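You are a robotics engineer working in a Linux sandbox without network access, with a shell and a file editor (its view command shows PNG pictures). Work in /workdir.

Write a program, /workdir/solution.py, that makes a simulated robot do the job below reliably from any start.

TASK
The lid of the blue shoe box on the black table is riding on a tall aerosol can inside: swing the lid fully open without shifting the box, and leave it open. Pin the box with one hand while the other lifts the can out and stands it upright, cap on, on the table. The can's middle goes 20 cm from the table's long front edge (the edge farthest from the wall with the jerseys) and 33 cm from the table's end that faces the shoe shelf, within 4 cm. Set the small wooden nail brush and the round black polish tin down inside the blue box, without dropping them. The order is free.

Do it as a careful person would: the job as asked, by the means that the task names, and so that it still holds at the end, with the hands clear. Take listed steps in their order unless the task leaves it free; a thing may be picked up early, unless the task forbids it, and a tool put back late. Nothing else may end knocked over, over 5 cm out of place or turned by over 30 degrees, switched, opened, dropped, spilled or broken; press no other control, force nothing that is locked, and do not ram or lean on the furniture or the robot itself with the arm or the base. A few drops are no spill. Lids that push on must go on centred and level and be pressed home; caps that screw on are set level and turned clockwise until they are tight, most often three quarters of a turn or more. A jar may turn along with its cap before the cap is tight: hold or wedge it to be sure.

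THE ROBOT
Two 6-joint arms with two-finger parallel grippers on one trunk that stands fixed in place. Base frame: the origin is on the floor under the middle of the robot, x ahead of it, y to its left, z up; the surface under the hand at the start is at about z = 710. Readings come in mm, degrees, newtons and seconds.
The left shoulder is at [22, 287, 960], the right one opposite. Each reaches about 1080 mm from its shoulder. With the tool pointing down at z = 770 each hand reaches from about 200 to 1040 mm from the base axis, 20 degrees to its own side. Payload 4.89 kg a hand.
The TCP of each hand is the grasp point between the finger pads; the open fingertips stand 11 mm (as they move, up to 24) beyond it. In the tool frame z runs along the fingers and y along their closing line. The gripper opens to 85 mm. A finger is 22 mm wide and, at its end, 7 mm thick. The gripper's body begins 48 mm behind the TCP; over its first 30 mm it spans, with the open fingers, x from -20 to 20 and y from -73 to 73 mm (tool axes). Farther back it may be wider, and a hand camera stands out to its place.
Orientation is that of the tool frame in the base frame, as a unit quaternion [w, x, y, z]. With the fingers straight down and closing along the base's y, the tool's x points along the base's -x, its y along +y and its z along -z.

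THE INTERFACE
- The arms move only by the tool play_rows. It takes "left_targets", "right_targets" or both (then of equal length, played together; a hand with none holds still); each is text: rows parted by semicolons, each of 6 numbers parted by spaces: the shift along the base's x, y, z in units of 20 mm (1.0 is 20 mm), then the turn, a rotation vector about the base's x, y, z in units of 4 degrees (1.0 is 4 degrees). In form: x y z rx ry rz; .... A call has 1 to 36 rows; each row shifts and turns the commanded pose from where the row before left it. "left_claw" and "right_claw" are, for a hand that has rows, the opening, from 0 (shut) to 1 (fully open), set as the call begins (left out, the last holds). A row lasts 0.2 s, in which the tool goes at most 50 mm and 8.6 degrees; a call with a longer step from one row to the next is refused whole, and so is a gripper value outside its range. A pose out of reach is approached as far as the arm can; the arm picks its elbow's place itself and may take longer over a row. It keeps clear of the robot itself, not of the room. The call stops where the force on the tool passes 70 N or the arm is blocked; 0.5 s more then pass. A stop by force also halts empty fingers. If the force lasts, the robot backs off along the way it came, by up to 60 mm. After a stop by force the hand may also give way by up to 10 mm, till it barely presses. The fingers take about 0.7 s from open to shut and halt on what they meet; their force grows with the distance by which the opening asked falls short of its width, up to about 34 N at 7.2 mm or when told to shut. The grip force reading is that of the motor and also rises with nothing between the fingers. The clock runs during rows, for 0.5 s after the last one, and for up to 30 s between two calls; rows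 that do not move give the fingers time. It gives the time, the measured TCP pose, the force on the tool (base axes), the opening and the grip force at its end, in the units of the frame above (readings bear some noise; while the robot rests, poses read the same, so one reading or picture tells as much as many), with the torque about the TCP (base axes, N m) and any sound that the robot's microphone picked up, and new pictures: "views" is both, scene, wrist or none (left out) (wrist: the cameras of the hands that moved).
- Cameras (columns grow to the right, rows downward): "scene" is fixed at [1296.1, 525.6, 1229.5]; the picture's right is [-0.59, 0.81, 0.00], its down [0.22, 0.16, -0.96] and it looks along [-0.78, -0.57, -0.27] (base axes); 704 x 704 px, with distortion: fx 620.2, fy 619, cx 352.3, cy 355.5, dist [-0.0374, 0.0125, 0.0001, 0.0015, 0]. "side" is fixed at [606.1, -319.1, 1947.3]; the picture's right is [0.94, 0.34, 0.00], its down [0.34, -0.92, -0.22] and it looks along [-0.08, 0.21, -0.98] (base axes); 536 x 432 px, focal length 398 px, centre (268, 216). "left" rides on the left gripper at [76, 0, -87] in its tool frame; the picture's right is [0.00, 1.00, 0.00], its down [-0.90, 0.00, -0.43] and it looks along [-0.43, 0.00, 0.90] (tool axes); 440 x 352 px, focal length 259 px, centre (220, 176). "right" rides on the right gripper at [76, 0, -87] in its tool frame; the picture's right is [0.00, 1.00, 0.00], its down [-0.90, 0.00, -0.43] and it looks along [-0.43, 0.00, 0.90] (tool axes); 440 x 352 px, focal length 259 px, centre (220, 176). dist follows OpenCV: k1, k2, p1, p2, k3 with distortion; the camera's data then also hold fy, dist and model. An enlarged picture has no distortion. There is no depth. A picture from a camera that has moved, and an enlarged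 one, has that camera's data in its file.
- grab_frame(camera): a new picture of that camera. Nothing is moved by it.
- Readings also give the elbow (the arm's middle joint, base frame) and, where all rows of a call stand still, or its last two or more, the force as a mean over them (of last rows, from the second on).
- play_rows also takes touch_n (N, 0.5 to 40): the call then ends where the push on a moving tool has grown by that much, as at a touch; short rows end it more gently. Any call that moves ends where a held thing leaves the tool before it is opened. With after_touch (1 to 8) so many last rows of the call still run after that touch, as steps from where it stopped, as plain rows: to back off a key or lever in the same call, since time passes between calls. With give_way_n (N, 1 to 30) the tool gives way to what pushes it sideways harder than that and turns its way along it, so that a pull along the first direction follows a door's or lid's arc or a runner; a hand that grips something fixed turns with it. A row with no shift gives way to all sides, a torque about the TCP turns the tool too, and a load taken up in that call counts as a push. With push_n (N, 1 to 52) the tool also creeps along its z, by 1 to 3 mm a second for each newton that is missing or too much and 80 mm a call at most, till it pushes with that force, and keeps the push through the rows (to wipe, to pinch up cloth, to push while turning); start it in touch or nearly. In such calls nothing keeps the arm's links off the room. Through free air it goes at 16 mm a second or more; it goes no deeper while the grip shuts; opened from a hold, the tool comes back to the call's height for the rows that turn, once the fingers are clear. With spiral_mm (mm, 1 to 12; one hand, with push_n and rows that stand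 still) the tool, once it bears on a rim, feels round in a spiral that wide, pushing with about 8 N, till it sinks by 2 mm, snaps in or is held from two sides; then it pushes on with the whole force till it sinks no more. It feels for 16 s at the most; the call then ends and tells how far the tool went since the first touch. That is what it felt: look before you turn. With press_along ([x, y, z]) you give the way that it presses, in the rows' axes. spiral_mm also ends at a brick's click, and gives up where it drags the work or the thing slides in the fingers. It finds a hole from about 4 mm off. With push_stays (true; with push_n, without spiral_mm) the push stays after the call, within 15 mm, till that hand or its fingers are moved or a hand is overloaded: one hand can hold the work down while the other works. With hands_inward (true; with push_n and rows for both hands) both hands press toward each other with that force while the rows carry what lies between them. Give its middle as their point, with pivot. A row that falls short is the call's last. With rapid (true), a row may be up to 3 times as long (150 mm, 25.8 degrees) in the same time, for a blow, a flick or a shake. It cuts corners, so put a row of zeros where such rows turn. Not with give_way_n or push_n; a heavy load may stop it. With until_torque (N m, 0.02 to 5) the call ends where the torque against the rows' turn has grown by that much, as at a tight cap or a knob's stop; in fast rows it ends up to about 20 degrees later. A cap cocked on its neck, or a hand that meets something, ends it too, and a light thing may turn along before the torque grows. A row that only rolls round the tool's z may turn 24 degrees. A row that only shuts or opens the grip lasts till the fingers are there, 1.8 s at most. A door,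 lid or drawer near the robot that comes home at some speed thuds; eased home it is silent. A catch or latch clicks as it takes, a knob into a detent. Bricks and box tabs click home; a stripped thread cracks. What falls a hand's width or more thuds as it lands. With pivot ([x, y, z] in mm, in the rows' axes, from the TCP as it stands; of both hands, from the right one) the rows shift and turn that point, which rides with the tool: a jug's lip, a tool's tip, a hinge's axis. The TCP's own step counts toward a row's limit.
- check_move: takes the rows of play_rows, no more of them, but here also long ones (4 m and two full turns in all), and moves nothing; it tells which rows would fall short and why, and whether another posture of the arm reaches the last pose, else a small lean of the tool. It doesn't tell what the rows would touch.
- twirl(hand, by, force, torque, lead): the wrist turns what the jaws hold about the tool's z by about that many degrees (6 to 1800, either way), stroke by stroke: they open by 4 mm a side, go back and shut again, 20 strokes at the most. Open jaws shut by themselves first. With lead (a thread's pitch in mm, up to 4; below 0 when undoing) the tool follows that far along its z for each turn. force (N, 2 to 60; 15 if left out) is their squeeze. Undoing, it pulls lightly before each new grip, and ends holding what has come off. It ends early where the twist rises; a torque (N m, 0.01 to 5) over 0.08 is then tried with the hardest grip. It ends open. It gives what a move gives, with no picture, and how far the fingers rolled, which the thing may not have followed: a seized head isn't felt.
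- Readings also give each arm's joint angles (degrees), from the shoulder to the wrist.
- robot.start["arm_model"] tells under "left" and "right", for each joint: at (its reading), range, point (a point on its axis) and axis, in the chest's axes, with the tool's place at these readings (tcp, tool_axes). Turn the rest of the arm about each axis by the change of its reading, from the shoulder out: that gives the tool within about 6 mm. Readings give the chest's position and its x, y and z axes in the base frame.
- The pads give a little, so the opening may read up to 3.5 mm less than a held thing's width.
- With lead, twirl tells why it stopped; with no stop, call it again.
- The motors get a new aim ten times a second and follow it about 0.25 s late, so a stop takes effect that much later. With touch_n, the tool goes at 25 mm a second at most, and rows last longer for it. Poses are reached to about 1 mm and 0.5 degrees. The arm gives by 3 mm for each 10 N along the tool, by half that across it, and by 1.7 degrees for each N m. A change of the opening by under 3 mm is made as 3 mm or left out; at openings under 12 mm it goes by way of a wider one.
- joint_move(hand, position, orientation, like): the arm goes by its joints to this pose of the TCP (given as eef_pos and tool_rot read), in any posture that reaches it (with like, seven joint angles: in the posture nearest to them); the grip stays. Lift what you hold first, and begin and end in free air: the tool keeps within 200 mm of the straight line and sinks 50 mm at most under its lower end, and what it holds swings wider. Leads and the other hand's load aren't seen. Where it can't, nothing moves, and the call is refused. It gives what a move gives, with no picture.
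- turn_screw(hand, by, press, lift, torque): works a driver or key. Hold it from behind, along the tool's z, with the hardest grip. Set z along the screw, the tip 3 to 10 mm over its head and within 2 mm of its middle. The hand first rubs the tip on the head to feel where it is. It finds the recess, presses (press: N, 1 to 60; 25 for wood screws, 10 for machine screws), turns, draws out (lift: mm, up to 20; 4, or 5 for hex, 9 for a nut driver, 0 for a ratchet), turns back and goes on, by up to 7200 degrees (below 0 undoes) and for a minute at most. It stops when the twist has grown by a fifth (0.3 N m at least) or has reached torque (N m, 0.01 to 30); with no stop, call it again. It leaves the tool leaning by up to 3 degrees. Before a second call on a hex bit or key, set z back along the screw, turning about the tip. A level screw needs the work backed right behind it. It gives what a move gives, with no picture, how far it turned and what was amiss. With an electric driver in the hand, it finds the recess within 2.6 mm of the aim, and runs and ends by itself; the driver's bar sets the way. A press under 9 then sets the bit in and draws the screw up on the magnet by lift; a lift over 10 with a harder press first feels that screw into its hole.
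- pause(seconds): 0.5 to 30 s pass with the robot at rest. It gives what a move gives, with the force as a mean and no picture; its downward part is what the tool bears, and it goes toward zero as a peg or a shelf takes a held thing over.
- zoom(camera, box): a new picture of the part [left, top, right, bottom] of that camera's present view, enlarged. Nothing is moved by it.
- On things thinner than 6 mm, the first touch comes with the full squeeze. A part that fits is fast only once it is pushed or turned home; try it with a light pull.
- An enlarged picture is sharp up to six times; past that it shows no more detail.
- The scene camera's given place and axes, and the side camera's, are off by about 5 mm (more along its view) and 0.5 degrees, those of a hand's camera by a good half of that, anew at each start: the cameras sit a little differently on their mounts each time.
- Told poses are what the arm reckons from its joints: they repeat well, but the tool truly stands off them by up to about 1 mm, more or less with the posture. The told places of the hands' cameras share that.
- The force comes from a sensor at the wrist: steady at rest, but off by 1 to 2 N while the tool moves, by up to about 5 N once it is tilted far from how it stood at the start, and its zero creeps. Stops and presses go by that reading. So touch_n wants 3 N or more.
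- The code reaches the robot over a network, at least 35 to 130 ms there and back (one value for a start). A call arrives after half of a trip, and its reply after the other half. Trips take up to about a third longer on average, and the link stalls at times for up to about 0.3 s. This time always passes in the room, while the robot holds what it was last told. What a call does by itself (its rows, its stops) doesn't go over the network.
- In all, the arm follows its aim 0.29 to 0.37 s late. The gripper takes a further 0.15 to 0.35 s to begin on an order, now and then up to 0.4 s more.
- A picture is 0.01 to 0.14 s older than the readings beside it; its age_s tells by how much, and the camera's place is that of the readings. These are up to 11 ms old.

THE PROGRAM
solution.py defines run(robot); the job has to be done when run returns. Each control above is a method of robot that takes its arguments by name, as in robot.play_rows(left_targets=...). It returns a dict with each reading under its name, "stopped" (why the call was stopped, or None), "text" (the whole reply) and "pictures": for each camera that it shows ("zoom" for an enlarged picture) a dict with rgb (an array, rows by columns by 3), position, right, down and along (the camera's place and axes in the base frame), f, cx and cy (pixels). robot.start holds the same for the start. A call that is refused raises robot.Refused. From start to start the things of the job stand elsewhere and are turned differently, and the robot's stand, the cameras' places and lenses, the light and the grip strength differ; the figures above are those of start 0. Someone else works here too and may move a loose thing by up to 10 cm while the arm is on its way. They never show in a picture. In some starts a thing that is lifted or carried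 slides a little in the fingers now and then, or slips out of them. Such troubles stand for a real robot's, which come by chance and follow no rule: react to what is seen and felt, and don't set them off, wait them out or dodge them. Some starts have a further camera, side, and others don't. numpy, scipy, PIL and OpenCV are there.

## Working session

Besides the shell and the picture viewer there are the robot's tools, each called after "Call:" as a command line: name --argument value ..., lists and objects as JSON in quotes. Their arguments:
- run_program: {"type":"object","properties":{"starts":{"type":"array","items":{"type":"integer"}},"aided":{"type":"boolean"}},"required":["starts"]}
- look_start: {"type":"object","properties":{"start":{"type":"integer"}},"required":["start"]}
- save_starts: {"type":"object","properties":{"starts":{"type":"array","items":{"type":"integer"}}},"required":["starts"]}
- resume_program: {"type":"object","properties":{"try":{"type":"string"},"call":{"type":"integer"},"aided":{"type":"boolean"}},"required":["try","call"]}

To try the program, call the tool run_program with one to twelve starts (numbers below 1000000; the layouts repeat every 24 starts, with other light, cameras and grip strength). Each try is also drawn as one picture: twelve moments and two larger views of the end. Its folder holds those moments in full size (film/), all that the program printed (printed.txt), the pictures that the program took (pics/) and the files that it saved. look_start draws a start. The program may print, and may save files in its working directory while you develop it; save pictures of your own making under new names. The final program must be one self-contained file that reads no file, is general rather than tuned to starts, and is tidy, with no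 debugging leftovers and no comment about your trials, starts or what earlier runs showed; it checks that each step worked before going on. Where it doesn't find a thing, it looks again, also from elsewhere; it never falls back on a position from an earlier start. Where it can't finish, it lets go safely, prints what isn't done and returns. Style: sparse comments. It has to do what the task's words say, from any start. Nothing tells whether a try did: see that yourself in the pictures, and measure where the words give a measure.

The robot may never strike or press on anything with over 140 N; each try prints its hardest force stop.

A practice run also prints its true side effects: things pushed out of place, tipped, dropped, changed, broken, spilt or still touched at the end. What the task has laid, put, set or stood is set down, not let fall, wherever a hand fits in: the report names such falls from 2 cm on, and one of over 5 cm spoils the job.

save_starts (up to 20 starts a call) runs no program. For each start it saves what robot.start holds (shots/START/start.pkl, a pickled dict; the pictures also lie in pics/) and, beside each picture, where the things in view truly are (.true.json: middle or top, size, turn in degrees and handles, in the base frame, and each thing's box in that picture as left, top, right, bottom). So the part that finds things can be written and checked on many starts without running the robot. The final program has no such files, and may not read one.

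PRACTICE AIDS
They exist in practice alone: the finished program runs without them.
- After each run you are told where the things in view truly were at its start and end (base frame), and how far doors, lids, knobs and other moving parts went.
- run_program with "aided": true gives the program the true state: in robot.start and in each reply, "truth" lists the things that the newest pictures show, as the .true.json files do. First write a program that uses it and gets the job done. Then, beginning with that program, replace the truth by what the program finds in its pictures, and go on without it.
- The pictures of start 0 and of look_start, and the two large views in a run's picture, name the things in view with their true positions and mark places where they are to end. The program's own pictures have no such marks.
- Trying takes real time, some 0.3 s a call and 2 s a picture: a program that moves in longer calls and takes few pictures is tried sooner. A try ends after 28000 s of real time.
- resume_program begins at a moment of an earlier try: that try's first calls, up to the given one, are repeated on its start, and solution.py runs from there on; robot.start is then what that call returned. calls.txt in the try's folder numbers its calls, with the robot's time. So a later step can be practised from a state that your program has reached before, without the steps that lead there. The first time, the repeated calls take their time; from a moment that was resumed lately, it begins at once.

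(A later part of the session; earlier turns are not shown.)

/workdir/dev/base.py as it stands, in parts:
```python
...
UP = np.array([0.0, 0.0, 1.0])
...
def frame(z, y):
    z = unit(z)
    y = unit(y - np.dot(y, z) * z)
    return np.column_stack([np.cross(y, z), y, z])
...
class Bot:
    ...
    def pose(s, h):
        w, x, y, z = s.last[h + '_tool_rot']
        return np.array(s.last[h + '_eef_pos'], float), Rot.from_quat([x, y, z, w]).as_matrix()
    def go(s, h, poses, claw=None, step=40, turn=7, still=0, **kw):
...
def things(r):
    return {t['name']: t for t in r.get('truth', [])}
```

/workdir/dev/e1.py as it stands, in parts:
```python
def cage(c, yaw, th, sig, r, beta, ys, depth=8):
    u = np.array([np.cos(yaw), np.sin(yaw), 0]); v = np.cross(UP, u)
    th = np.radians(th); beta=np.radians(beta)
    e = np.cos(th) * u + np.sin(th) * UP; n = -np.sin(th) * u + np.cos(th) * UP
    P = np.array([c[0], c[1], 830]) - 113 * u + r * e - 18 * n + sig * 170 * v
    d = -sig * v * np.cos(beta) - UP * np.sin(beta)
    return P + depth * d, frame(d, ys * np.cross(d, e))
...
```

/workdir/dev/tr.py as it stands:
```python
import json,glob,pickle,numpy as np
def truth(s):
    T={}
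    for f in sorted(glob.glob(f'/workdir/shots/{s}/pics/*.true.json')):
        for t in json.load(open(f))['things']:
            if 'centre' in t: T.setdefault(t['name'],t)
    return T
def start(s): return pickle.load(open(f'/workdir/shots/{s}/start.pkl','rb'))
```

View /workdir/runs/004_start0/film.png

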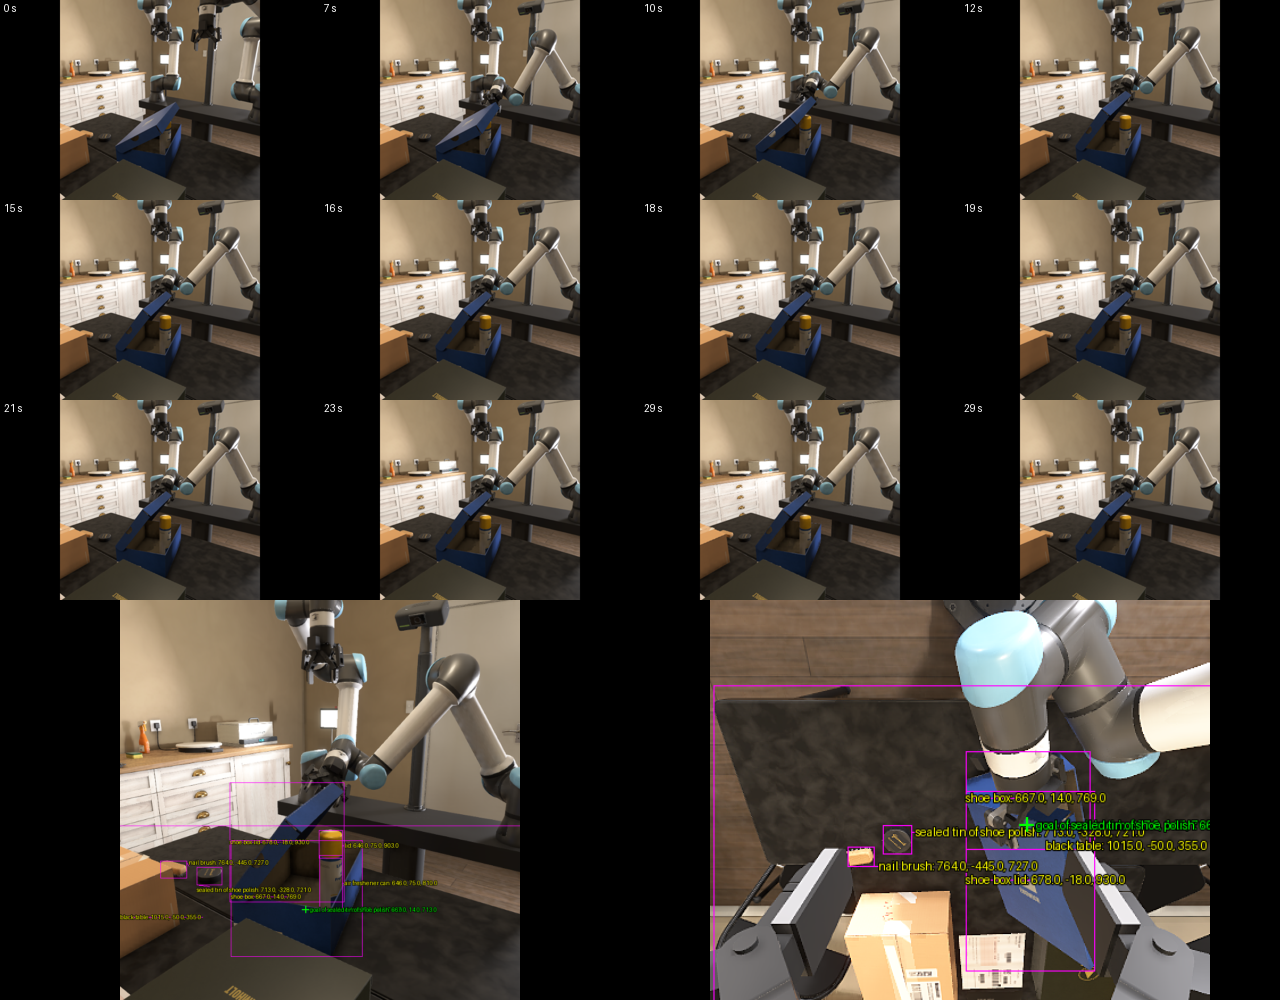

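```bash
cd /workdir/dev; cat >> base.py <<'E'
def extra(r):
    import re
    return [l for l in r['text'].split('\n') if not re.match(r'(t:|(left|right)_|chest)', l)]
def rows_of(b,h,poses):
    p, R = b.pose(h); rows=[]
    for p1,R1 in poses:
        rows.append(np.r_[(p1-p)/20, np.degrees(Rot.from_matrix(R1 @ R.T).as_rotvec())/4]); p,R=p1,R1
    return {h + '_targets': ';'.join(' '.join('%.4f' % v for v in r) for r in rows)}
E
sed -n '1,7p' e1.py > cage.py
cat > e2.py <<'E'
def run(robot):
    b = Bot(robot); print(extra(robot.start))
    c=[667,14]; yaw=np.radians(109); h='left'
    r=robot.check_move(**rows_of(b,h,[cage(c,yaw,a,1,180,25,-1) for a in (65,70,80,90,120,160)])); print({k:v for k,v in r.items() if k not in('truth','pictures')})
    p,R=b.pose(h)
    r=robot.check_move(**rows_of(b,h,[(p-90*R[:,2],R)])); print(r['text'])
    r=robot.check_move(**rows_of(b,h,[cage(c,yaw,40,1,180,25,-1)])); print(r['text'])
    b.go(h,[cage(c,yaw,a,1,180,25,-1) for a in (65,70)]); print(extra(b.last), b.last.keys())
    b.go(h,[cage(c,yaw,a,1,180,25,-1) for a in (55,50,45,40,33)], still=5); print(extra(b.last), b.pose(h)[0], cage(c,yaw,33,1,180,25,-1)[0])
    r = robot.zoom(camera='scene', box=[250,200,550,500]); print(things(r)['shoe box lid']['now'], {k:v for k,v in r['pictures']['zoom'].items() if k!='rgb'}, r['pictures']['zoom']['rgb'].shape, r.keys())
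    r = robot.zoom(camera='left', box=[0,0,440,352]); print({k:v for k,v in r['pictures']['zoom'].items() if k!='rgb'}, r['pictures']['zoom']['rgb'].shape)
    r = robot.zoom(camera='left', box=[100,100,300,300]); print({k:v for k,v in r['pictures']['zoom'].items() if k!='rgb'}, r['pictures']['zoom']['rgb'].shape)
E
cat base.py cage.py e2.py > ../solution.py
```

```text
(no output)
```

Call:
resume_program --try "runs/004_start0" --call 6 --aided true

```text
start 0: the program ran to its end; ended at 16 s after 8 calls; force stops 0; side effects: none; picture: runs/005_start0/film.png
truly, at the start (base frame, mm): shoe box lid middle [668.0, 10.0, 896.0], turned to 33.3 degrees (shut 0.0, open 165.0); shoe box middle [667.0, 14.0, 769.0], turned 109.0 degrees; air freshener can middle [646.0, 76.0, 810.0], turned -161.0 degrees; black table middle [1015.0, -50.0, 355.0], turned -90.0 degrees; nail brush middle [764.0, -445.0, 727.0], turned -80.0 degrees; sealed tin of shoe polish middle [713.0, -328.0, 721.0], turned 40.0 degrees; lid middle [646.0, 76.0, 903.0], turned -161.0 degrees
truly, at the end (base frame, mm): shoe box lid middle [668.0, 10.0, 896.0], turned to 33.3 degrees (shut 0.0, open 165.0); shoe box middle [667.0, 14.0, 769.0], turned 109.0 degrees; air freshener can middle [646.0, 75.0, 810.0], turned -161.0 degrees; black table middle [1015.0, -50.0, 355.0], turned -90.0 degrees; nail brush middle [764.0, -445.0, 727.0], turned -80.0 degrees; sealed tin of shoe polish middle [713.0, -328.0, 721.0], turned 40.0 degrees; lid middle [646.0, 75.0, 903.0], turned -161.0 degrees
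truly, parts that move: shoe box lid turns from 0 (shut) to 165 (open) degrees: 33.3 at the start, 33.3 to 54.4 on the way, 33.3 at the end
["left hand out of reach, approached as far as the arm can: row 4 (row 4: the arm would meet the robot's body; short by 8.0 mm and 3.0 degrees)", "left joints allow a turn about the tool's z of: [0.0, -90.0]"]
{'stopped': None, 'text': "left hand would fall short: row 1, 2, 3, 4, 5, 6 (row 1: the arm would meet the robot's body; short by 14.0 mm and 4.0 degrees; another posture of the arm reaches the last pose)", 'left hand would fall short': "row 1, 2, 3, 4, 5, 6 (row 1: the arm would meet the robot's body; short by 14.0 mm and 4.0 degrees; another posture of the arm reaches the last pose)"}
left hand would fall short: row 1 (row 1: the arm would meet the robot's body; short by 89.0 mm and 0.0 degrees; another posture of the arm reaches the last pose)
every row is in reach
["left hand out of reach, approached as far as the arm can: row 1 (row 1: the arm would meet the robot's body; short by 14.0 mm and 4.0 degrees)", "left joints allow a turn about the tool's z of: [0.0, -90.0]"] dict_keys(['stopped', 'text', 't', 'left_eef_pos', 'left_tool_rot', 'left_ft_force', 'left_torque', 'left_gripper_width', 'left_gripper_force', 'left_joint angles', 'left_elbow', 'left hand out of reach, approached as far as the arm can', 'right_eef_pos', 'right_tool_rot', 'right_ft_force', 'right_torque', 'right_gripper_width', 'right_gripper_force', 'right_joint angles', 'right_elbow', "left joints allow a turn about the tool's z of", 'chest position', 'chest axes', 'truth', 'pictures'])
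["left joints allow a turn about the tool's z of: [280.0, -60.0]"] [497.7   5.5 909.7] [497.56678491   6.17587632 909.55800999]
33.3 {'position': array([1296.1,  525.6, 1229.5]), 'right': array([-0.5922,  0.8058,  0.    ]), 'down': array([ 0.2156,  0.1585, -0.9635]), 'along': array([-0.7764, -0.5706, -0.2676]), 'f': 1445.7, 'cx': 240.3, 'cy': 364.9, 'age_s': 0.096} (704, 704, 3) dict_keys(['stopped', 'text', '2.33 times; it has an f, cx and cy of its own', 'truth', 'pictures'])
{'position': array([429.1, -86.9, 911.1]), 'right': array([-0.5087,  0.3653, -0.7796]), 'down': array([-0.438 ,  0.6699,  0.5996]), 'along': array([ 0.7413,  0.6464, -0.1809]), 'f': 258.7, 'cx': 220.0, 'cy': 176.0, 'age_s': 0.026} (352, 440, 3)
{'position': array([429.1, -86.9, 911.1]), 'right': array([-0.5087,  0.3653, -0.7797]), 'down': array([-0.438 ,  0.6699,  0.5996]), 'along': array([ 0.7413,  0.6464, -0.1809]), 'f': 455.2, 'cx': 255.2, 'cy': 133.8, 'age_s': 0.04} (352, 440, 3)
```

```bash
cd /workdir/dev; cat > e1.py <<'E'
def run(robot):
    b = Bot(robot); T = things(robot.start)
    c = T['shoe box']['centre']; yaw = np.radians(T['shoe box']['yaw'])
    h='right'; sig=1; ys=-1
    def rep(tag):
        r = robot.grab_frame(camera='scene'); t = things(r)
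        print(tag, t['shoe box lid']['now'], t['shoe box']['centre'], t['shoe box']['yaw'], b.last[h+'_ft_force'], b.last['t'], [e for e in extra(b.last) if 'allow' not in e])
    p, R = cage(c, yaw, 33.3, sig, 180, 25, ys)
    b.go(h, [(p - 90 * R[:, 2]+100*UP, R),(p - 90 * R[:, 2], R)], views='wrist')
    b.go(h, [(p, R)], step=15, still=3, views='wrist'); rep('in')
    cur=33.3
    for th in (60, 85, 65, 95, 105, 115, 125, 140, 120, 155, 165):
        b.go(h, [cage(c, yaw, a, sig, 180, 25, ys) for a in np.linspace(cur, th, 7)[1:]], still=6); cur=th
        rep(th)
    p, R = b.pose(h)
    b.go(h, [(p - 90 * R[:, 2], R)], step=15); rep('out')
    robot.pause(seconds=5); rep('later')
    robot.zoom(camera='scene', box=[290,400,450,560])
    robot.zoom(camera='scene', box=[410,0,620,210])
    b.go('left', [([600,76,1100], frame(-UP,np.array([0,1.,0])))], views='wrist')
E
cat base.py cage.py e1.py > ../solution.py
```

```text
(no output)
```

Call:
run_program --starts '[0]' --aided true

```text
start 0: the program ran to its end; ended at 53 s after 32 calls; force stops 0; side effects: none; picture: runs/006_start0/film.png
truly, at the start (base frame, mm): shoe box lid middle [668.0, 10.0, 896.0], turned to 33.3 degrees (shut 0.0, open 165.0); shoe box middle [667.0, 14.0, 769.0], turned 109.0 degrees; air freshener can middle [646.0, 76.0, 810.0], turned -161.0 degrees; black table middle [1015.0, -50.0, 355.0], turned -90.0 degrees; nail brush middle [764.0, -445.0, 727.0], turned -80.0 degrees; sealed tin of shoe polish middle [713.0, -328.0, 721.0], turned 40.0 degrees; lid middle [646.0, 76.0, 903.0], turned -161.0 degrees
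truly, at the end (base frame, mm): shoe box lid middle [743.0, -208.0, 867.0], turned to 165.0 degrees (shut 0.0, open 165.0); shoe box middle [667.0, 14.0, 769.0], turned 109.0 degrees; air freshener can middle [646.0, 75.0, 810.0], turned -161.0 degrees; black table middle [1015.0, -50.0, 355.0], turned -90.0 degrees; nail brush middle [764.0, -445.0, 727.0], turned -80.0 degrees; blue shoe box top [667.0, 14.0, 713.0], turned 109.0 degrees; sealed tin of shoe polish middle [713.0, -328.0, 721.0], turned 40.0 degrees; lid middle [646.0, 75.0, 903.0], turned -161.0 degrees
truly, parts that move: shoe box lid turns from 0 (shut) to 165 (open) degrees: 33.3 at the start, 33.3 to 165 on the way, 165 at the end; front short carton flap turns from 0 (shut) to 160 (open) degrees: -0 at the start, -0 to -0 on the way, -0 at the end
in 33.3 [667.0, 14.0, 769.0] 109.0 [-0.2, -2.3, 1.7] 6.9 []
60 53.5 [667.0, 14.0, 769.0] 109.0 [0.2, -1.9, 0.6] 10.1 []
85 78.8 [667.0, 14.0, 769.0] 109.0 [0.6, -1.5, 1.2] 13.4 []
65 58.6 [667.0, 14.0, 769.0] 109.0 [1.0, -2.1, 1.4] 16.6 []
95 89.0 [667.0, 14.0, 769.0] 109.0 [0.3, -1.0, 1.0] 19.8 []
105 99.0 [667.0, 14.0, 769.0] 109.0 [0.0, -1.1, 1.2] 23.1 []
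115 108.7 [667.0, 14.0, 769.0] 109.0 [-0.1, -1.5, 1.3] 26.3 []
125 132.5 [667.0, 14.0, 769.0] 109.0 [0.6, -1.6, 1.3] 29.5 []
140 147.7 [667.0, 14.0, 769.0] 109.0 [0.2, -1.4, 0.8] 32.8 []
120 127.3 [667.0, 14.0, 769.0] 109.0 [0.6, -2.2, 1.0] 36.0 []
155 163.0 [667.0, 14.0, 769.0] 109.0 [0.4, -1.9, 1.3] 39.2 []
165 165.0 [667.0, 14.0, 769.0] 109.0 [0.2, -2.0, 1.8] 42.5 []
out 165.0 [667.0, 14.0, 769.0] 109.0 [1.2, -1.7, 1.0] 44.7 []
later 165.0 [667.0, 14.0, 769.0] 109.0 [1.2, -1.7, 1.0] 44.7 []
```

```bash
cd /workdir/runs/006_start0; ls pics/*.png | tail -5; python3 -c "
import cv2,glob,numpy as np
f=sorted(glob.glob('pics/*.png'))[-3:]
a=[cv2.imread(x) for x in f]
a[2]=cv2.resize(a[2],(880,704))
cv2.imwrite('/workdir/dev/v.png',cv2.resize(np.hstack(a),None,fx=.75,fy=.75,interpolation=cv2.INTER_AREA))
"
```

```text
pics/028_scene.png
pics/031_scene.png
pics/032_zoom.png
pics/033_zoom.png
pics/034_left.png
```

View /workdir/dev/v.png

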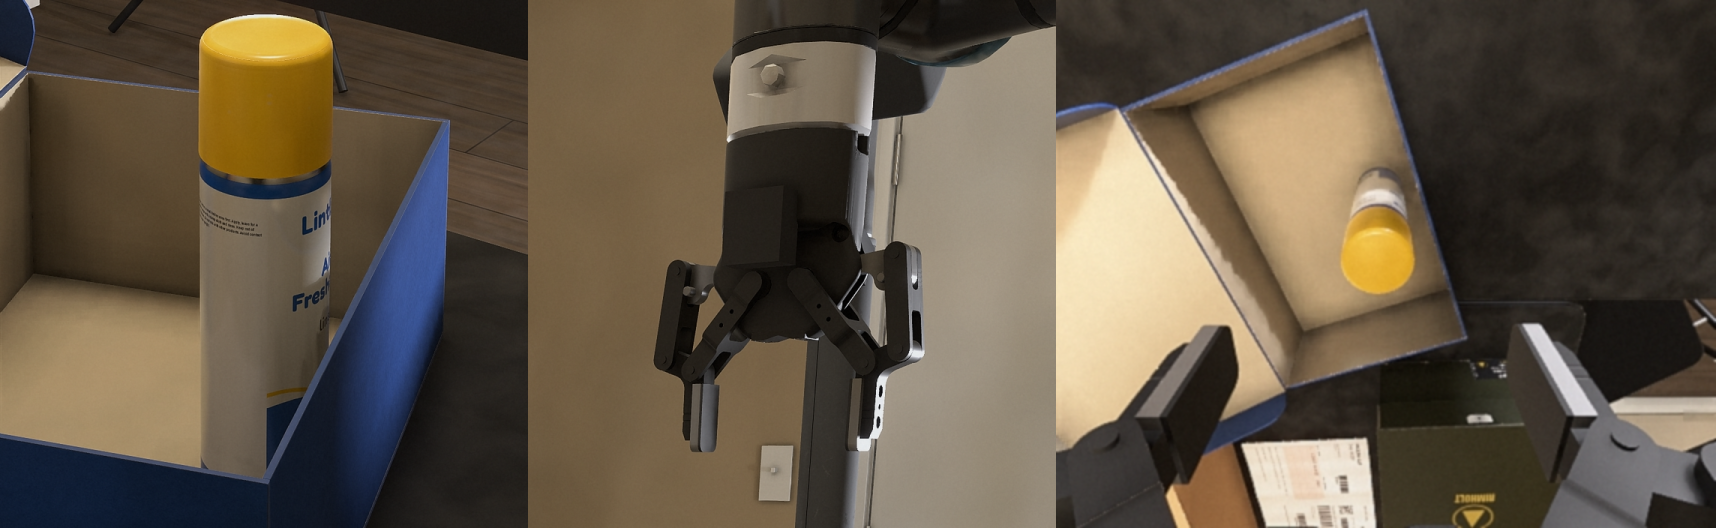

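```bash
cd /workdir/dev
cat > rect.py <<'E'
import numpy as np, cv2
def proj(c,P):
    d=np.asarray(P,float)-c['position']; z=d@c['along']; x=d@c['right']/z; y=d@c['down']/z
    if 'dist' in c:
        k1,k2,p1,p2,k3=c['dist']; r=x*x+y*y; g=1+k1*r+k2*r*r+k3*r**3
        x,y=x*g+2*p1*x*y+p2*(r+2*x*x),y*g+p1*(r+2*y*y)+2*p2*x*y
    return np.stack([c['cx']+c['f']*x,c['cy']+c.get('fy',c['f'])*y],-1)
def ray(c,u,v): return c['along']+(u-c['cx'])/c['f']*c['right']+(v-c['cy'])/c['f']*c['down']
def back(c,u,v,z):
    r=ray(c,u,v); return c['position']+r*(z-c['position'][2])/r[2]
def rect(c,z,x0=200,x1=1400,y0=-800,y1=800,res=2):
    X,Y=np.meshgrid(np.arange(x0,x1,res),np.arange(y0,y1,res),indexing='ij')
    uv=proj(c,np.stack([X,Y,X*0+z],-1)).astype(np.float32)-.5
    return cv2.remap(c['rgb'],uv[...,0],uv[...,1],cv2.INTER_LINEAR)
E
python3 -c "
from rect import *; from tr import *
print({(start(s)['pictures']['scene'].get('model'),start(s)['pictures']['scene']['rgb'].shape) for s in range(24)})
P=start(0)['pictures']
print(back(P['left'],416,52,710), back(P['right'],4,86,710))
ims=[]
for s,k in ((0,'left'),(18,'right')):
    im=(255*(rect(start(s)['pictures'][k],710)/255.)**.7).astype(np.uint8)
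    for x in range(200,1400,100): cv2.line(im,(0,(x-200)//2),(800,(x-200)//2),(0,120,0),1); cv2.putText(im,str(x),(0,(x-200)//2),0,.4,(255,255,0))
    for y in range(-800,800,100): cv2.line(im,((y+800)//2,0),((y+800)//2,600),(0,120,0),1); cv2.putText(im,str(y),((y+800)//2,12),0,.4,(255,255,0))
    ims.append(im)
cv2.imwrite('v.png',np.hstack(ims)[...,::-1])
"
```

```text
{('radial', (704, 704, 3))}
[363.91822198 593.58331641 710.        ] [ 349.56022059 -697.1531674   710.        ]
```

View /workdir/dev/v.png

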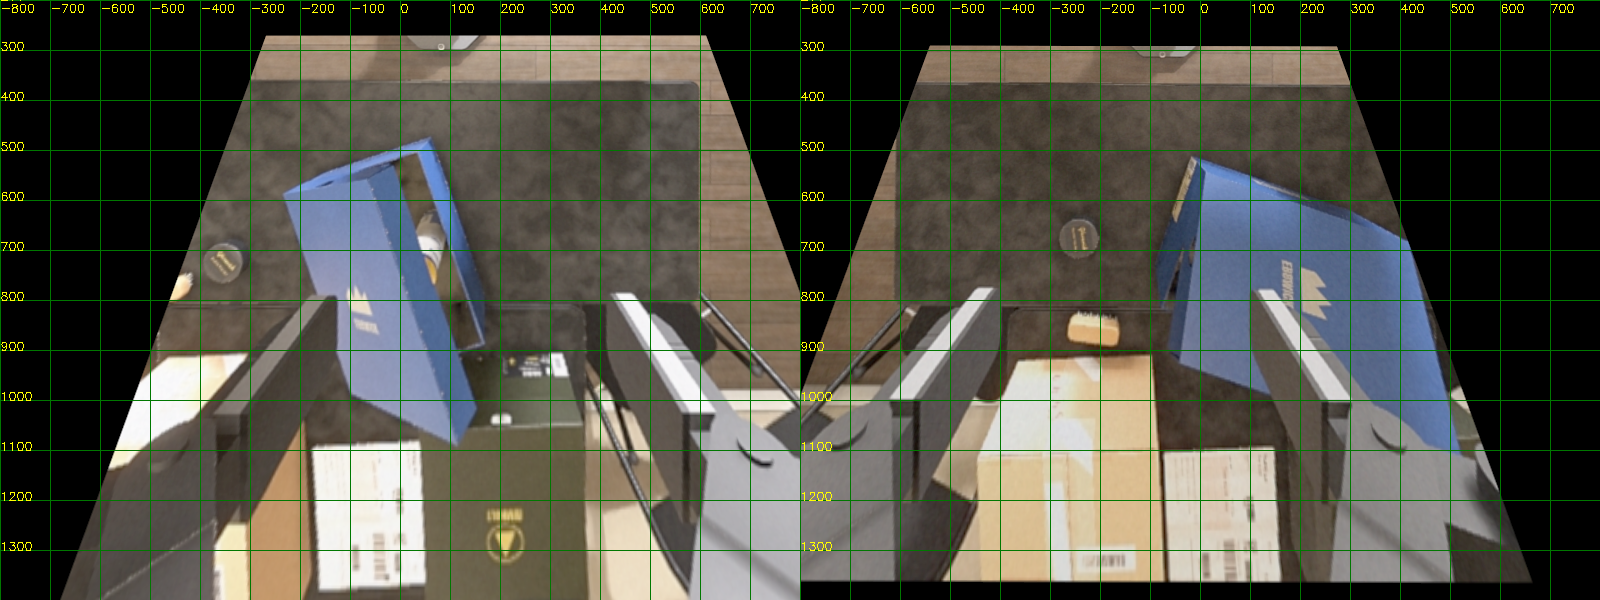

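```bash
cd /workdir/dev; python3 -c "
from rect import *; from tr import *
d=start(19); c=d['pictures']['scene']; p=np.array(d['left_eef_pos'])
X,Z=np.meshgrid(np.arange(-130,150,.5),np.arange(-200,40,.5))
uv=proj(c,np.stack([p[0]-X,X*0+p[1],p[2]-Z],-1)).astype(np.float32)-.5
im=cv2.remap(c['rgb'],uv[...,0],uv[...,1],cv2.INTER_CUBIC); im=(255*(im/255.)**.6).astype(np.uint8)
for x in range(-120,150,20): cv2.line(im,((x+130)*2,0),((x+130)*2,480),(0,160,0),1); cv2.putText(im,str(x),((x+130)*2,470),0,.35,(255,0,0))
for z in range(-200,40,20): cv2.line(im,(0,(z+200)*2),(560,(z+200)*2),(0,160,0),1); cv2.putText(im,str(z),(0,(z+200)*2),0,.35,(255,0,0))
ims=[]
for z in (841,868):
  acc=[]
  for s in range(24):
    t=truth(s)['black table']['centre']
    r=rect(start(s)['pictures']['side'],z,t[0]-656+400,t[0]-656+880,t[1]-700,t[1]+900).astype(float); r[r.sum(-1)==0]=np.nan; acc.append(r)
  r=(255*(np.nan_to_num(np.nanmean(acc,0))/255)**.7).astype(np.uint8)
  for x in range(400,880,100): cv2.line(r,(0,(x-400)//2),(800,(x-400)//2),(0,120,0),1); cv2.putText(r,str(x),(0,(x-400)//2),0,.4,(255,255,0))
  for y in range(-700,900,100): cv2.line(r,((y+700)//2,0),((y+700)//2,600),(0,120,0),1); cv2.putText(r,str(y),((y+700)//2,12),0,.4,(255,255,0))
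  ims.append(r)
cv2.imwrite('v.png',np.hstack([im,np.vstack(ims)])[...,::-1])
" 2>/dev/null
```

```text
(no output)
```

View /workdir/dev/v.png

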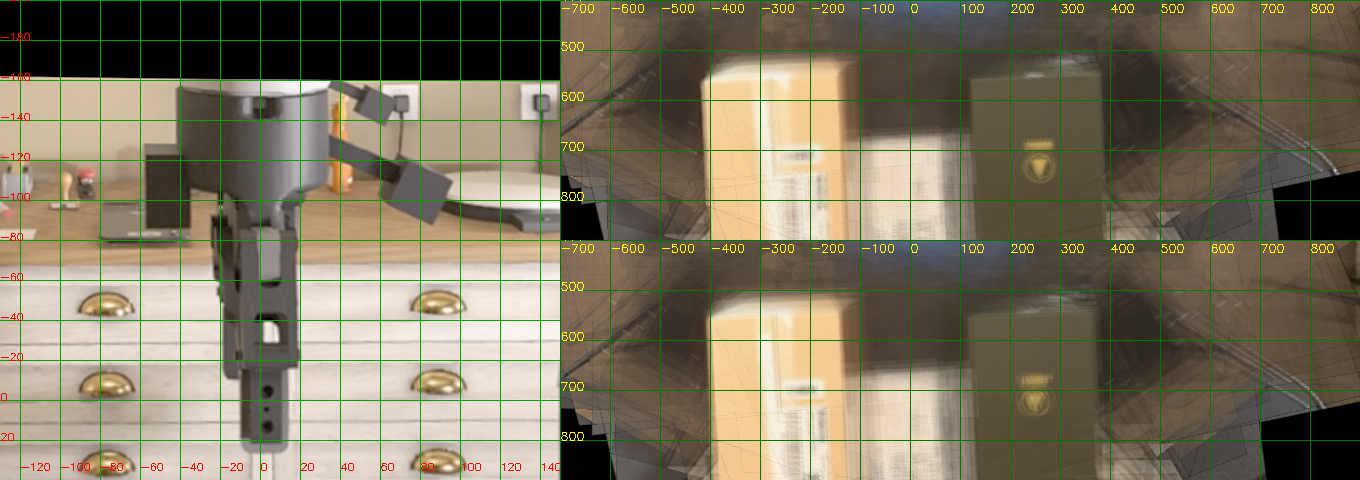

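```bash
cd /workdir/dev
cat > p1_geo.py <<'E'
"""Open the shoe box, stand its can on the table, and set the brush and the tin down in it.

Lengths are in mm and angles in degrees. A pose is a pair (position, rotation matrix).
"""
from collections import namedtuple
from itertools import product

import cv2
import numpy as np
from scipy import ndimage
from scipy.optimize import least_squares
from scipy.spatial.transform import Rotation

AHEAD, LEFT, UP = np.eye(3)
SIDE = {"left": 1, "right": -1}
OTHER = {"left": "right", "right": "left"}
FULL_OPENING = 85.0

TABLE_Z = 710.0
TABLE_LENGTH = 1300.0
GOAL_FROM_FRONT, GOAL_FROM_END, GOAL_TOLERANCE = 200.0, 330.0, 40.0

BOX_U, BOX_V, BOX_HEIGHT, WALL = 113.0, 166.0, 119.0, 3.0
LID_LENGTH, LID_V, LID_BELOW, LID_ABOVE = 230.0, 170.0, 36.0, 2.0
LID_OPEN = 165.0
CAP_HEIGHT = 52.0

Shape = namedtuple("Shape", "length width height rounding")
SHAPES = {
    "can": Shape(57.0, 57.0, 216.0, 28.5),
    "tin": Shape(74.0, 74.0, 23.0, 37.0),
    "brush": Shape(95.0, 36.0, 34.0, 12.0),
}
Place = namedtuple("Place", "foot yaw")
Solid = namedtuple("Solid", "centre axes half rounding", defaults=[0.0])


class Trouble(Exception):
    """A step that could not be done."""


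# ---------------------------------------------------------------- geometry

def unit(v):
    return v / np.linalg.norm(v, axis=-1, keepdims=True)


def mix(a, b, angle):
    return np.cos(np.radians(angle)) * a + np.sin(np.radians(angle)) * b


def heading(yaw):
    return mix(AHEAD, LEFT, yaw)


def level_axes(yaw):
    return np.column_stack([heading(yaw), heading(yaw + 90), UP])


def tool_axes(along, closing):
    along = unit(along)
    closing = unit(closing - (closing @ along) * along)
    return np.column_stack([np.cross(closing, along), closing, along])


def downward(yaw, tilt=0.0):
    """Fingers down, tilted toward the heading `yaw`, which is also where the camera faces."""
    return tool_axes(mix(-UP, heading(yaw), tilt), heading(yaw + 90))


def at_height(point, z):
    return np.array([point[0], point[1], z], float)


def raised(pose, by):
    return pose[0] + by * UP, pose[1]


def backed(pose, by):
    return pose[0] - by * pose[1][:, 2], pose[1]


def turn_between(a, b):
    return Rotation.from_matrix(b @ a.T).as_rotvec(degrees=True)


def trace(poses, step=30.0, turn=7.0):
    """The poses, with more between them so that no step exceeds the given shift and turn."""
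    path = [poses[0]]
    for (p0, r0), (p1, r1) in zip(poses, poses[1:]):
        spin = turn_between(r0, r1)
        count = int(np.ceil(max(np.linalg.norm(p1 - p0) / step, np.linalg.norm(spin) / turn, 1)))
        parts = np.arange(1, count + 1)[:, None] / count
        turns = Rotation.from_rotvec(parts * spin, degrees=True).as_matrix()
        path += zip(p0 + parts * (p1 - p0), turns @ r0)
    return path


def block(low, high, origin=np.zeros(3), axes=np.eye(3)):
    low, high = np.array(low, float), np.array(high, float)
    return Solid(origin + axes @ (low + high) / 2, axes, np.abs(high - low) / 2)


def solid_of(name, place):
    length, width, height, rounding = SHAPES[name]
    half = np.array([length / 2 - rounding, width / 2 - rounding, height / 2])
    return Solid(place.foot + height / 2 * UP, level_axes(place.yaw), half, rounding)


def distance_to(solid, points):
    beyond = np.maximum(np.abs((points - solid.centre) @ solid.axes) - solid.half, 0)
    across = np.maximum(np.hypot(beyond[..., 0], beyond[..., 1]) - solid.rounding, 0)
    return np.hypot(across, beyond[..., 2])


class ShoeBox(namedtuple("ShoeBox", "x y yaw lid")):
    """Its axes run from the hinge to the opening side (u), along the hinge (v) and up."""

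    def point(self, u, v, height):
        return at_height(self, TABLE_Z) + level_axes(self.yaw) @ [u, v, height]

    def lid_frame(self):
        u, v = heading(self.yaw), heading(self.yaw + 90)
        axes = np.column_stack([mix(u, UP, self.lid), v, mix(UP, -u, self.lid)])
        return self.point(-BOX_U, 0, BOX_HEIGHT + 1), axes

    def lid_solid(self):
        return block([0, -LID_V, -LID_BELOW], [LID_LENGTH, LID_V, LID_ABOVE], *self.lid_frame())

    def walls(self):
        frame = self.point(0, 0, 0), level_axes(self.yaw)
        return [block([s * u, s * v, 0], [s * BOX_U, s * BOX_V, BOX_HEIGHT], *frame)
                for s in (1, -1) for u, v in ((BOX_U - WALL, -BOX_V), (-BOX_U, BOX_V - WALL))]

    def holds(self, point):
        u, v, _ = (point - self.point(0, 0, 0)) @ level_axes(self.yaw)
        return abs(u) < BOX_U and abs(v) < BOX_V


def room_solids(corner):
    """The robot's stand, and the zones at the back of the table where cartons are kept."""
    origin = at_height(corner, TABLE_Z)
    return [
        block([-100, -580, 0], [200, 580, 800]),
        block([-100, -45, 800], [60, 45, 1800]),
        block([542, -550, 0], [1300, -240, 135], origin),
        block([542, -1090, 0], [1300, -760, 162], origin),
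    ]


# ---------------------------------------------------------------- the arms

UPPER_ARM, FOREARM, WRIST_OFFSET, WRIST_LINK, TOOL_LENGTH = 425.0, 392.0, 134.0, 100.0, 242.0
JOINT_LOW = np.array([-100.0, -60.0, 18.0, 20.0, 20.0, -170.0])
JOINT_HIGH = np.array([100.0, 100.0, 150.0, 255.0, 138.0, 170.0])


def arm_base(hand):
    return np.array([60.0, 420.0 * SIDE[hand], 960.0])


def posture(hand, path):
    """Elbow-up joint angles at each pose (NaN out of reach), and points along the links."""
    s, base = SIDE[hand], arm_base(hand)
    tips, axes = (np.array(part) for part in zip(*path))
    x, y, z = axes.transpose(2, 0, 1)
    wrist = tips - TOOL_LENGTH * z - base
    with np.errstate(invalid="ignore"):
        pan = np.arctan2(wrist[:, 1], wrist[:, 0])
        pan += s * np.arcsin(WRIST_OFFSET / np.hypot(wrist[:, 0], wrist[:, 1]))
        out = heading(np.degrees(pan)[:, None])
        inward = s * np.cross(out, UP)
        dip = np.arctan2(-z[:, 2], (z * out).sum(1))
        link = mix(UP, out, np.degrees(dip)[:, None])
        end = wrist - WRIST_LINK * link - WRIST_OFFSET * inward
        elbow = np.arccos(((end ** 2).sum(1) - UPPER_ARM ** 2 - FOREARM ** 2)
                          / (2 * UPPER_ARM * FOREARM))
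        bend = np.arccos((z * inward).sum(1))
    lift = np.arctan2((end * out).sum(1), end[:, 2])
    lift -= np.arctan2(FOREARM * np.sin(elbow), UPPER_ARM + FOREARM * np.cos(elbow))
    roll = s * np.arctan2(-(y * link).sum(1), -(x * link).sum(1))
    joints = np.degrees([-s * pan, lift, elbow, lift + elbow + np.pi / 2 - dip, bend, roll]).T

    knee = UPPER_ARM * mix(UP, out, np.degrees(lift)[:, None])
    links = [k * knee + 138 * inward for k in np.linspace(0.4, 1, 5)]
    links += [knee + k * (end - knee) for k in np.linspace(0, 1, 9)]
    links += [end + k * inward for k in (-15, 60)]
    links += [wrist - k * link for k in (120, 60)] + [wrist - k * z for k in (20, -25)]
    radii = np.array([72.0] * 6 + [50.0] * 14)
    return joints, base + np.stack(links, 1), radii


def axes_at(hand, joints):
    s = SIDE[hand]
    pan, lift, elbow, nod, bend, roll = joints
    arm = Rotation.from_euler("ZYX", [-s * pan, lift + elbow - nod, s * (bend - 90)], degrees=True)
    return arm.as_matrix() @ downward(s * roll)


def joint_room(joints):
    """The least angle left to any joint's limit; negative if the arm can't follow the path."""
    if np.isnan(joints).any() or np.abs(np.diff(joints, axis=0)).max(initial=0) > 60:
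        return -1.0
    return min((joints - JOINT_LOW).min(), (JOINT_HIGH - joints).min())


def fingertip(opening):
    """How far the fingertips stand beyond the TCP."""
    return np.sqrt(57.2 ** 2 - (opening / 2 - 5) ** 2) - 32.3


def hand_spheres(opening):
    """Rows of x, y, z and radius in the tool frame that cover the gripper and its camera."""
    tip, pad = fingertip(opening), opening / 2
    spheres = [(79, 0, -106, 26), (52, 0, -125, 16), (58, 0, -155, 16)]
    spheres += [(0, 0, z, 42) for z in (-125, -155, -185)]
    spheres += [(-44, y, z, 17) for y in (-12, 12) for z in (-105, -128)]
    spheres += [(0, y, z, 21) for y in (-53, -27, 0, 27, 53) for z in (-68, -90)]
    for x, y in product((1, -1), repeat=2):
        spheres += [(7.5 * x, y * (pad + 3.5), tip - 3.5, 4), (6 * x, y * (pad + 6), tip - 17, 6),
                    (6 * x, y * (pad + 7), tip - 31, 7), (6 * x, y * (pad + 16), tip - 52, 15)]
    return np.array(spheres, float)


def placed(spheres, path):
    tips, axes = (np.array(part) for part in zip(*path))
    return tips[:, None] + spheres[:, :3] @ axes.transpose(0, 2, 1)


def swept(hand, path, spheres):
    joints, links, radii = posture(hand, path)
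    return joints, np.hstack([links, placed(spheres, path)]), np.r_[radii, spheres[:, 3]]


def clearance(hand, path, solids, spheres):
    """The least gap between the arm and the solids along a path; -inf if it can't follow it."""
    joints, centres, radii = swept(hand, path, spheres)
    if joint_room(joints) < 0:
        return -np.inf
    bulky = radii > 20
    gaps = [(distance_to(solid, centres) - radii).min() for solid in solids]
    return min(gaps + [(centres[:, bulky, 2] - radii[bulky]).min() - TABLE_Z])
E
cat > t_lid.py <<'E'
from p1_geo import *
from tr import *
import time
for h in SIDE:
    R=tool_axes(np.array([.5,.3,-.7]),np.array([.3,1,.2])); j=posture(h,[(np.array([600,50,900.]),R)])[0][0]; print(np.abs(axes_at(h,j)-R).max())
def cage(box,end,r,slope,skew,flip):
    hinge,ax=box.lid_frame()
    edge=hinge+ax@[r,end*LID_V,(LID_ABOVE-LID_BELOW)/2]
    d=mix(mix(-end*ax[:,1],heading(box.yaw),skew),-UP,slope)
    return edge+10*d,tool_axes(d,flip*np.cross(d,ax[:,0]))
S=hand_spheres(85)
for s in range(24):
    T=truth(s); b=T['shoe box']; box=ShoeBox(*b['centre'][:2],b['yaw'],33.3); t=T['black table']['centre']; corner=(t[0]-656,t[1]+650)
    sol=room_solids(corner)+box.walls()+[solid_of('can',Place(at_height(T['air freshener can']['centre'],713),0))]
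    res=[]; t0=time.time()
    for h,end,r,slope,skew,flip in product(SIDE,(1,-1),(190,165,140),(15,25,35,42),(-20,0,20),(1,-1)):
        bs=[box._replace(lid=a) for a in np.linspace(33.3,161,10)]
        arc=[cage(x,end,r,slope,skew,flip) for x in bs]
        path=[backed(arc[0],55)]+arc+[backed(arc[-1],55)]
        jr=joint_room(posture(h,path)[0])
        if jr<0: continue
        c=clearance(h,path,sol,S)
        cl=min(clearance(h,[p],[x.lid_solid()],S) for p,x in zip(arc,bs))
        res.append((round(min(c,20)+min(jr,15)*.5+min(cl,10),1),h,end,r,slope,skew,flip,round(c),round(cl),round(jr)))
    res.sort(reverse=True)
    print(s,int(box.yaw),len(res),[float(res[0][0]),*res[0][1:]] if res else None, round(time.time()-t0,1))
E
python3 t_lid.py
```

```text
5.551115123125783e-16
4.996003610813204e-16
0 109 35 [30.7, 'right', 1, 190, 15, 20, -1, 40, 11, 1] 0.4
1 74 22 [16.5, 'right', 1, 165, 42, -20, 1, 32, -3, 0] 0.4
2 151 34 [35.0, 'right', 1, 165, 25, 0, -1, 27, 12, 10] 0.4
3 6 51 [37.2, 'right', -1, 165, 15, -20, 1, 27, 11, 14] 0.5
4 79 29 [28.0, 'left', 1, 140, 35, 0, -1, 19, 5, 8] 0.4
5 14 42 [37.5, 'right', -1, 165, 15, -20, 1, 27, 11, 16] 0.4
6 174 60 [23.7, 'left', -1, 190, 35, 0, 1, 11, 5, 15] 0.5
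7 168 29 [30.0, 'right', 1, 140, 35, 0, -1, 17, 5, 17] 0.4
8 -162 32 [31.8, 'left', -1, 140, 35, 0, -1, 19, 5, 15] 0.4
9 3 48 [37.5, 'left', 1, 190, 15, -20, 1, 41, 11, 16] 0.5
10 -166 34 [24.1, 'left', -1, 190, 25, -20, -1, 11, 7, 12] 0.4
11 -17 45 [37.5, 'left', 1, 190, 25, 0, 1, 41, 12, 15] 0.5
12 -158 36 [33.3, 'left', -1, 165, 15, -20, -1, 27, 11, 7] 0.4
13 -2 52 [37.5, 'left', 1, 190, 15, -20, 1, 41, 11, 16] 0.5
14 172 39 [12.1, 'left', -1, 165, 25, -20, -1, 3, 7, 5] 0.4
15 19 48 [31.8, 'right', -1, 140, 35, 0, 1, 19, 5, 22] 0.4
16 149 34 [35.1, 'right', 1, 165, 25, 0, -1, 27, 12, 10] 0.4
17 62 19 [18.6, 'right', 1, 140, 42, 20, -1, 19, -3, 5] 0.4
18 -19 67 [37.5, 'left', 1, 190, 25, 0, 1, 41, 12, 19] 0.5
19 57 27 [27.9, 'left', 1, 190, 25, -20, -1, 39, 7, 2] 0.4
20 154 36 [33.4, 'right', 1, 165, 25, 0, -1, 27, 12, 7] 0.4
21 -80 23 [25.3, 'right', -1, 140, 35, 0, -1, 17, 5, 6] 0.4
22 -3 49 [37.5, 'left', 1, 165, 15, -20, 1, 27, 11, 15] 0.5
23 -3 44 [35.7, 'right', -1, 165, 15, -20, 1, 27, 11, 11] 0.5
```

```bash
cd /workdir/dev; python3 - <<'E'
s=open('p1_geo.py').read()
a=s.index('def joint_room'); b=s.index('def fingertip')
s=s[:a]+'''def joint_room(joints):
    """At each pose, the least angle left to a joint's limit; negative out of reach."""
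    return np.nan_to_num(np.minimum(joints - JOINT_LOW, JOINT_HIGH - joints).min(1), nan=-90.0)


'''+s[b:]
a=s.index('def swept')
s=s[:a]+'''def swept(hand, path, spheres):
    joints, links, radii = posture(hand, path)
    return joints, np.hstack([links, placed(spheres, path)]), np.r_[radii, spheres[:, 3]]


def gaps_to(solids, centres, radii):
    """At each pose, the least gap to the solids and, but for the fingers, to the table."""
    bulky = radii > 20
    gaps = [(distance_to(solid, centres) - radii).min(1) for solid in solids]
    gaps.append((centres[:, bulky, 2] - radii[bulky]).min(1) - TABLE_Z)
    return np.nan_to_num(np.min(gaps, 0), nan=-50.0)


def clearance(hand, path, solids, spheres):
    """The least gap along a path; -inf if the arm can't follow it."""
    joints, centres, radii = swept(hand, path, spheres)
    if joint_room(joints).min() < 0 or np.abs(np.diff(joints, axis=0)).max(initial=0) > 60:
        return -np.inf
    return gaps_to(solids, centres, radii).min()
'''
open('p1_geo.py','w').write(s)
E
cat > p3_plan.py <<'E'


# ---------------------------------------------------------------- planning

STRADDLE_DEPTH, STRADDLE_ENTRY = 22.0, 60.0
SLOPES, SKEWS = np.arange(4, 40, 7), np.arange(-40, 41, 8)


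def straddle(box, end, radius, flip, slope, skew):
    """The pose in which the open fingers loosely fork the lid's edge at one end of the box."""
    hinge, axes = box.lid_frame()
    outward, along_hinge, normal = axes.T
    pointing = mix(mix(-end * along_hinge, heading(box.yaw), skew), -UP, slope)
    turn = tool_axes(pointing, flip * np.cross(pointing, outward))
    across = unit(pointing - (pointing @ outward) * outward)
    sine, cosine = across @ normal, abs(across @ along_hinge)
    corner = hinge + axes @ [radius, end * LID_V, LID_ABOVE if sine > 0 else -LID_BELOW]
    inward = turn[:, 1] * np.sign(turn[:, 1] @ normal) * (-1 if sine > 0 else 1)
    span = (LID_ABOVE + LID_BELOW + STRADDLE_DEPTH * abs(sine)) / cosine
    tip = corner + STRADDLE_DEPTH * across + span / 2 * inward
    return tip - fingertip(FULL_OPENING) * pointing, turn


def cheapest_track(costs):
    """The cheapest way through a stack of cost grids, by one cell at most from grid to grid."""
    totals = [costs[0]]
    for cost in costs[1:]:
        totals.append(cost + ndimage.minimum_filter(totals[-1], 3, mode="nearest"))
    cells = [np.unravel_index(totals[-1].argmin(), totals[-1].shape)]
    for total in totals[-2::-1]:
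        apart = np.abs(np.indices(total.shape) - np.reshape(cells[-1], (2, 1, 1))).max(0)
        cells.append(np.unravel_index(np.where(apart > 1, np.inf, total).argmin(), total.shape))
    return totals[-1].min(), cells[::-1]


def lid_swings(box, final, solids):
    """Ways to swing the lid to the final angle, best first, as (hand, path)."""
    stages = [box._replace(lid=angle) for angle in np.linspace(box.lid, final, 12)]
    stages = list(zip(stages[:1] + stages + stages[-1:], [STRADDLE_ENTRY, *[0] * 12, STRADDLE_ENTRY]))
    spheres = hand_spheres(FULL_OPENING)
    aims = list(product(SLOPES, SKEWS))
    awkward = np.array([((slope - 15) / 150) ** 2 + (skew / 150) ** 2 for slope, skew in aims])
    swings = []
    for end, radius, flip in product((1, -1), (195, 170, 145), (1, -1)):
        options = [[backed(straddle(stage, end, radius, flip, *aim), back) for aim in aims]
                   for stage, back in stages]
        for hand in SIDE:
            costs = []
            for (stage, _), poses in zip(stages, options):
                joints, *body = swept(hand, poses, spheres)
                cost = (np.exp((12 - gaps_to(solids, *body)) / 5)
                        + np.exp((4 - gaps_to([stage.lid_solid()], *body)) / 3)
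                        + np.exp(-joint_room(joints) / 4) + awkward)
                costs.append(cost.reshape(len(SLOPES), len(SKEWS)))
            total, cells = cheapest_track(costs)
            cells[0], cells[-1] = cells[1], cells[-2]
            path = [poses[i * len(SKEWS) + j] for poses, (i, j) in zip(options, cells)]
            if clearance(hand, path, solids, spheres) > 2:
                swings.append((total, hand, path, (end,radius,flip,[(int(SLOPES[i]),int(SKEWS[j])) for i,j in cells[1::5]])))
    return sorted(swings, key=lambda swing: swing[0])
E
cat > t_lid.py <<'E'
exec(open('p1_geo.py').read()+open('p3_plan.py').read())
from tr import *
import time
S=hand_spheres(85)
for s in range(24):
    T=truth(s); b=T['shoe box']; box=ShoeBox(*b['centre'][:2],b['yaw'],33.3); t=T['black table']['centre']; corner=(t[0]-656,t[1]+650)
    sol=room_solids(corner)+box.walls()+[solid_of('can',Place(at_height(T['air freshener can']['centre'],713),0))]
    t0=time.time(); res=lid_swings(box,161,sol)
    if not res: print(s,'NONE'); continue
    tot,h,path,info=res[0]
    cl=min(clearance(h,[p],[box._replace(lid=a).lid_solid()],S) for p,a in zip(path[1:],np.linspace(33.3,161,12)))
    print(s,int(box.yaw),[round(float(r[0]),1) for r in res[:3]],h,info,round(clearance(h,path,sol,S)),round(cl),round(joint_room(posture(h,path)[0]).min()), round(time.time()-t0,1))
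E
python3 t_lid.py
```

```text
0 109 [0.7, 0.8, 0.9] right (1, 195, -1, [(18, 0), (25, -8), (25, 24)]) 48 16 6 1.8
1 74 [1.4, 2.7, 3.9] left (1, 145, -1, [(32, 0), (18, -8), (18, -32)]) 20 8 10 1.9
2 151 [0.3, 0.4, 0.6] right (1, 170, -1, [(18, -8), (18, -8), (11, -16)]) 34 18 15 1.9
3 6 [0.5, 0.5, 0.7] right (-1, 195, 1, [(25, -24), (32, -8), (11, -16)]) 49 16 5 1.9
4 79 [0.4, 0.4, 0.5] left (1, 170, -1, [(25, 8), (18, 0), (11, -16)]) 23 15 9 1.8
5 14 [0.4, 0.4, 0.5] right (-1, 195, 1, [(25, -16), (32, -8), (11, -8)]) 49 18 16 1.8
6 174 [0.9, 1.7, 2.0] left (-1, 195, 1, [(11, 16), (32, 8), (32, 0)]) 18 12 11 1.8
7 168 [1.6, 2.8, 3.0] right (1, 145, -1, [(18, -24), (32, -8), (18, -24)]) 13 12 14 1.9
8 -162 [1.1, 1.2, 1.6] left (-1, 195, -1, [(25, -16), (39, 0), (32, 8)]) 18 13 11 1.9
9 3 [0.4, 0.4, 0.5] left (1, 195, 1, [(18, -24), (32, -8), (4, -16)]) 49 18 16 1.9
10 -166 [1.1, 1.2, 1.9] left (-1, 195, -1, [(25, -24), (39, 0), (32, 8)]) 18 13 12 1.9
11 -17 [0.1, 0.1, 0.3] left (1, 195, 1, [(18, -16), (18, -8), (11, 0)]) 48 20 11 1.9
12 -158 [0.7, 0.7, 0.8] left (-1, 170, -1, [(32, -8), (32, -8), (18, -24)]) 36 13 13 1.8
13 -2 [0.4, 0.4, 0.6] left (1, 195, 1, [(18, -24), (32, -8), (11, -16)]) 43 16 12 1.8
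14 172 [2.0, 2.9, 3.3] left (-1, 195, -1, [(32, -24), (32, 8), (25, -24)]) 17 8 8 1.8
15 19 [0.4, 0.4, 0.6] right (-1, 195, 1, [(32, 8), (25, -8), (11, 0)]) 35 12 14 1.8
16 149 [0.2, 0.4, 0.4] right (1, 170, -1, [(18, 0), (18, -8), (11, -16)]) 34 18 15 1.8
17 62 [1.1, 1.1, 1.1] left (1, 170, -1, [(25, 24), (18, 16), (25, -8)]) 30 11 4 1.8
18 -19 [0.1, 0.1, 0.2] left (1, 170, 1, [(18, -8), (18, 0), (11, 0)]) 34 20 13 1.8
19 57 [0.9, 1.2, 1.4] left (1, 195, -1, [(32, -24), (39, 0), (25, 8)]) 36 14 9 1.8
20 154 [0.4, 0.5, 0.6] right (1, 170, -1, [(25, 0), (25, -8), (18, -16)]) 35 16 9 1.7
21 -80 [0.5, 0.5, 0.6] right (-1, 170, -1, [(25, 8), (18, -8), (18, -16)]) 31 14 8 1.7
22 -3 [0.4, 0.5, 0.6] left (1, 195, 1, [(18, -24), (32, -8), (11, -16)]) 49 16 12 1.8
23 -3 [0.6, 0.7, 0.7] right (-1, 195, 1, [(25, -24), (39, 0), (18, -16)]) 49 15 12 1.8
```

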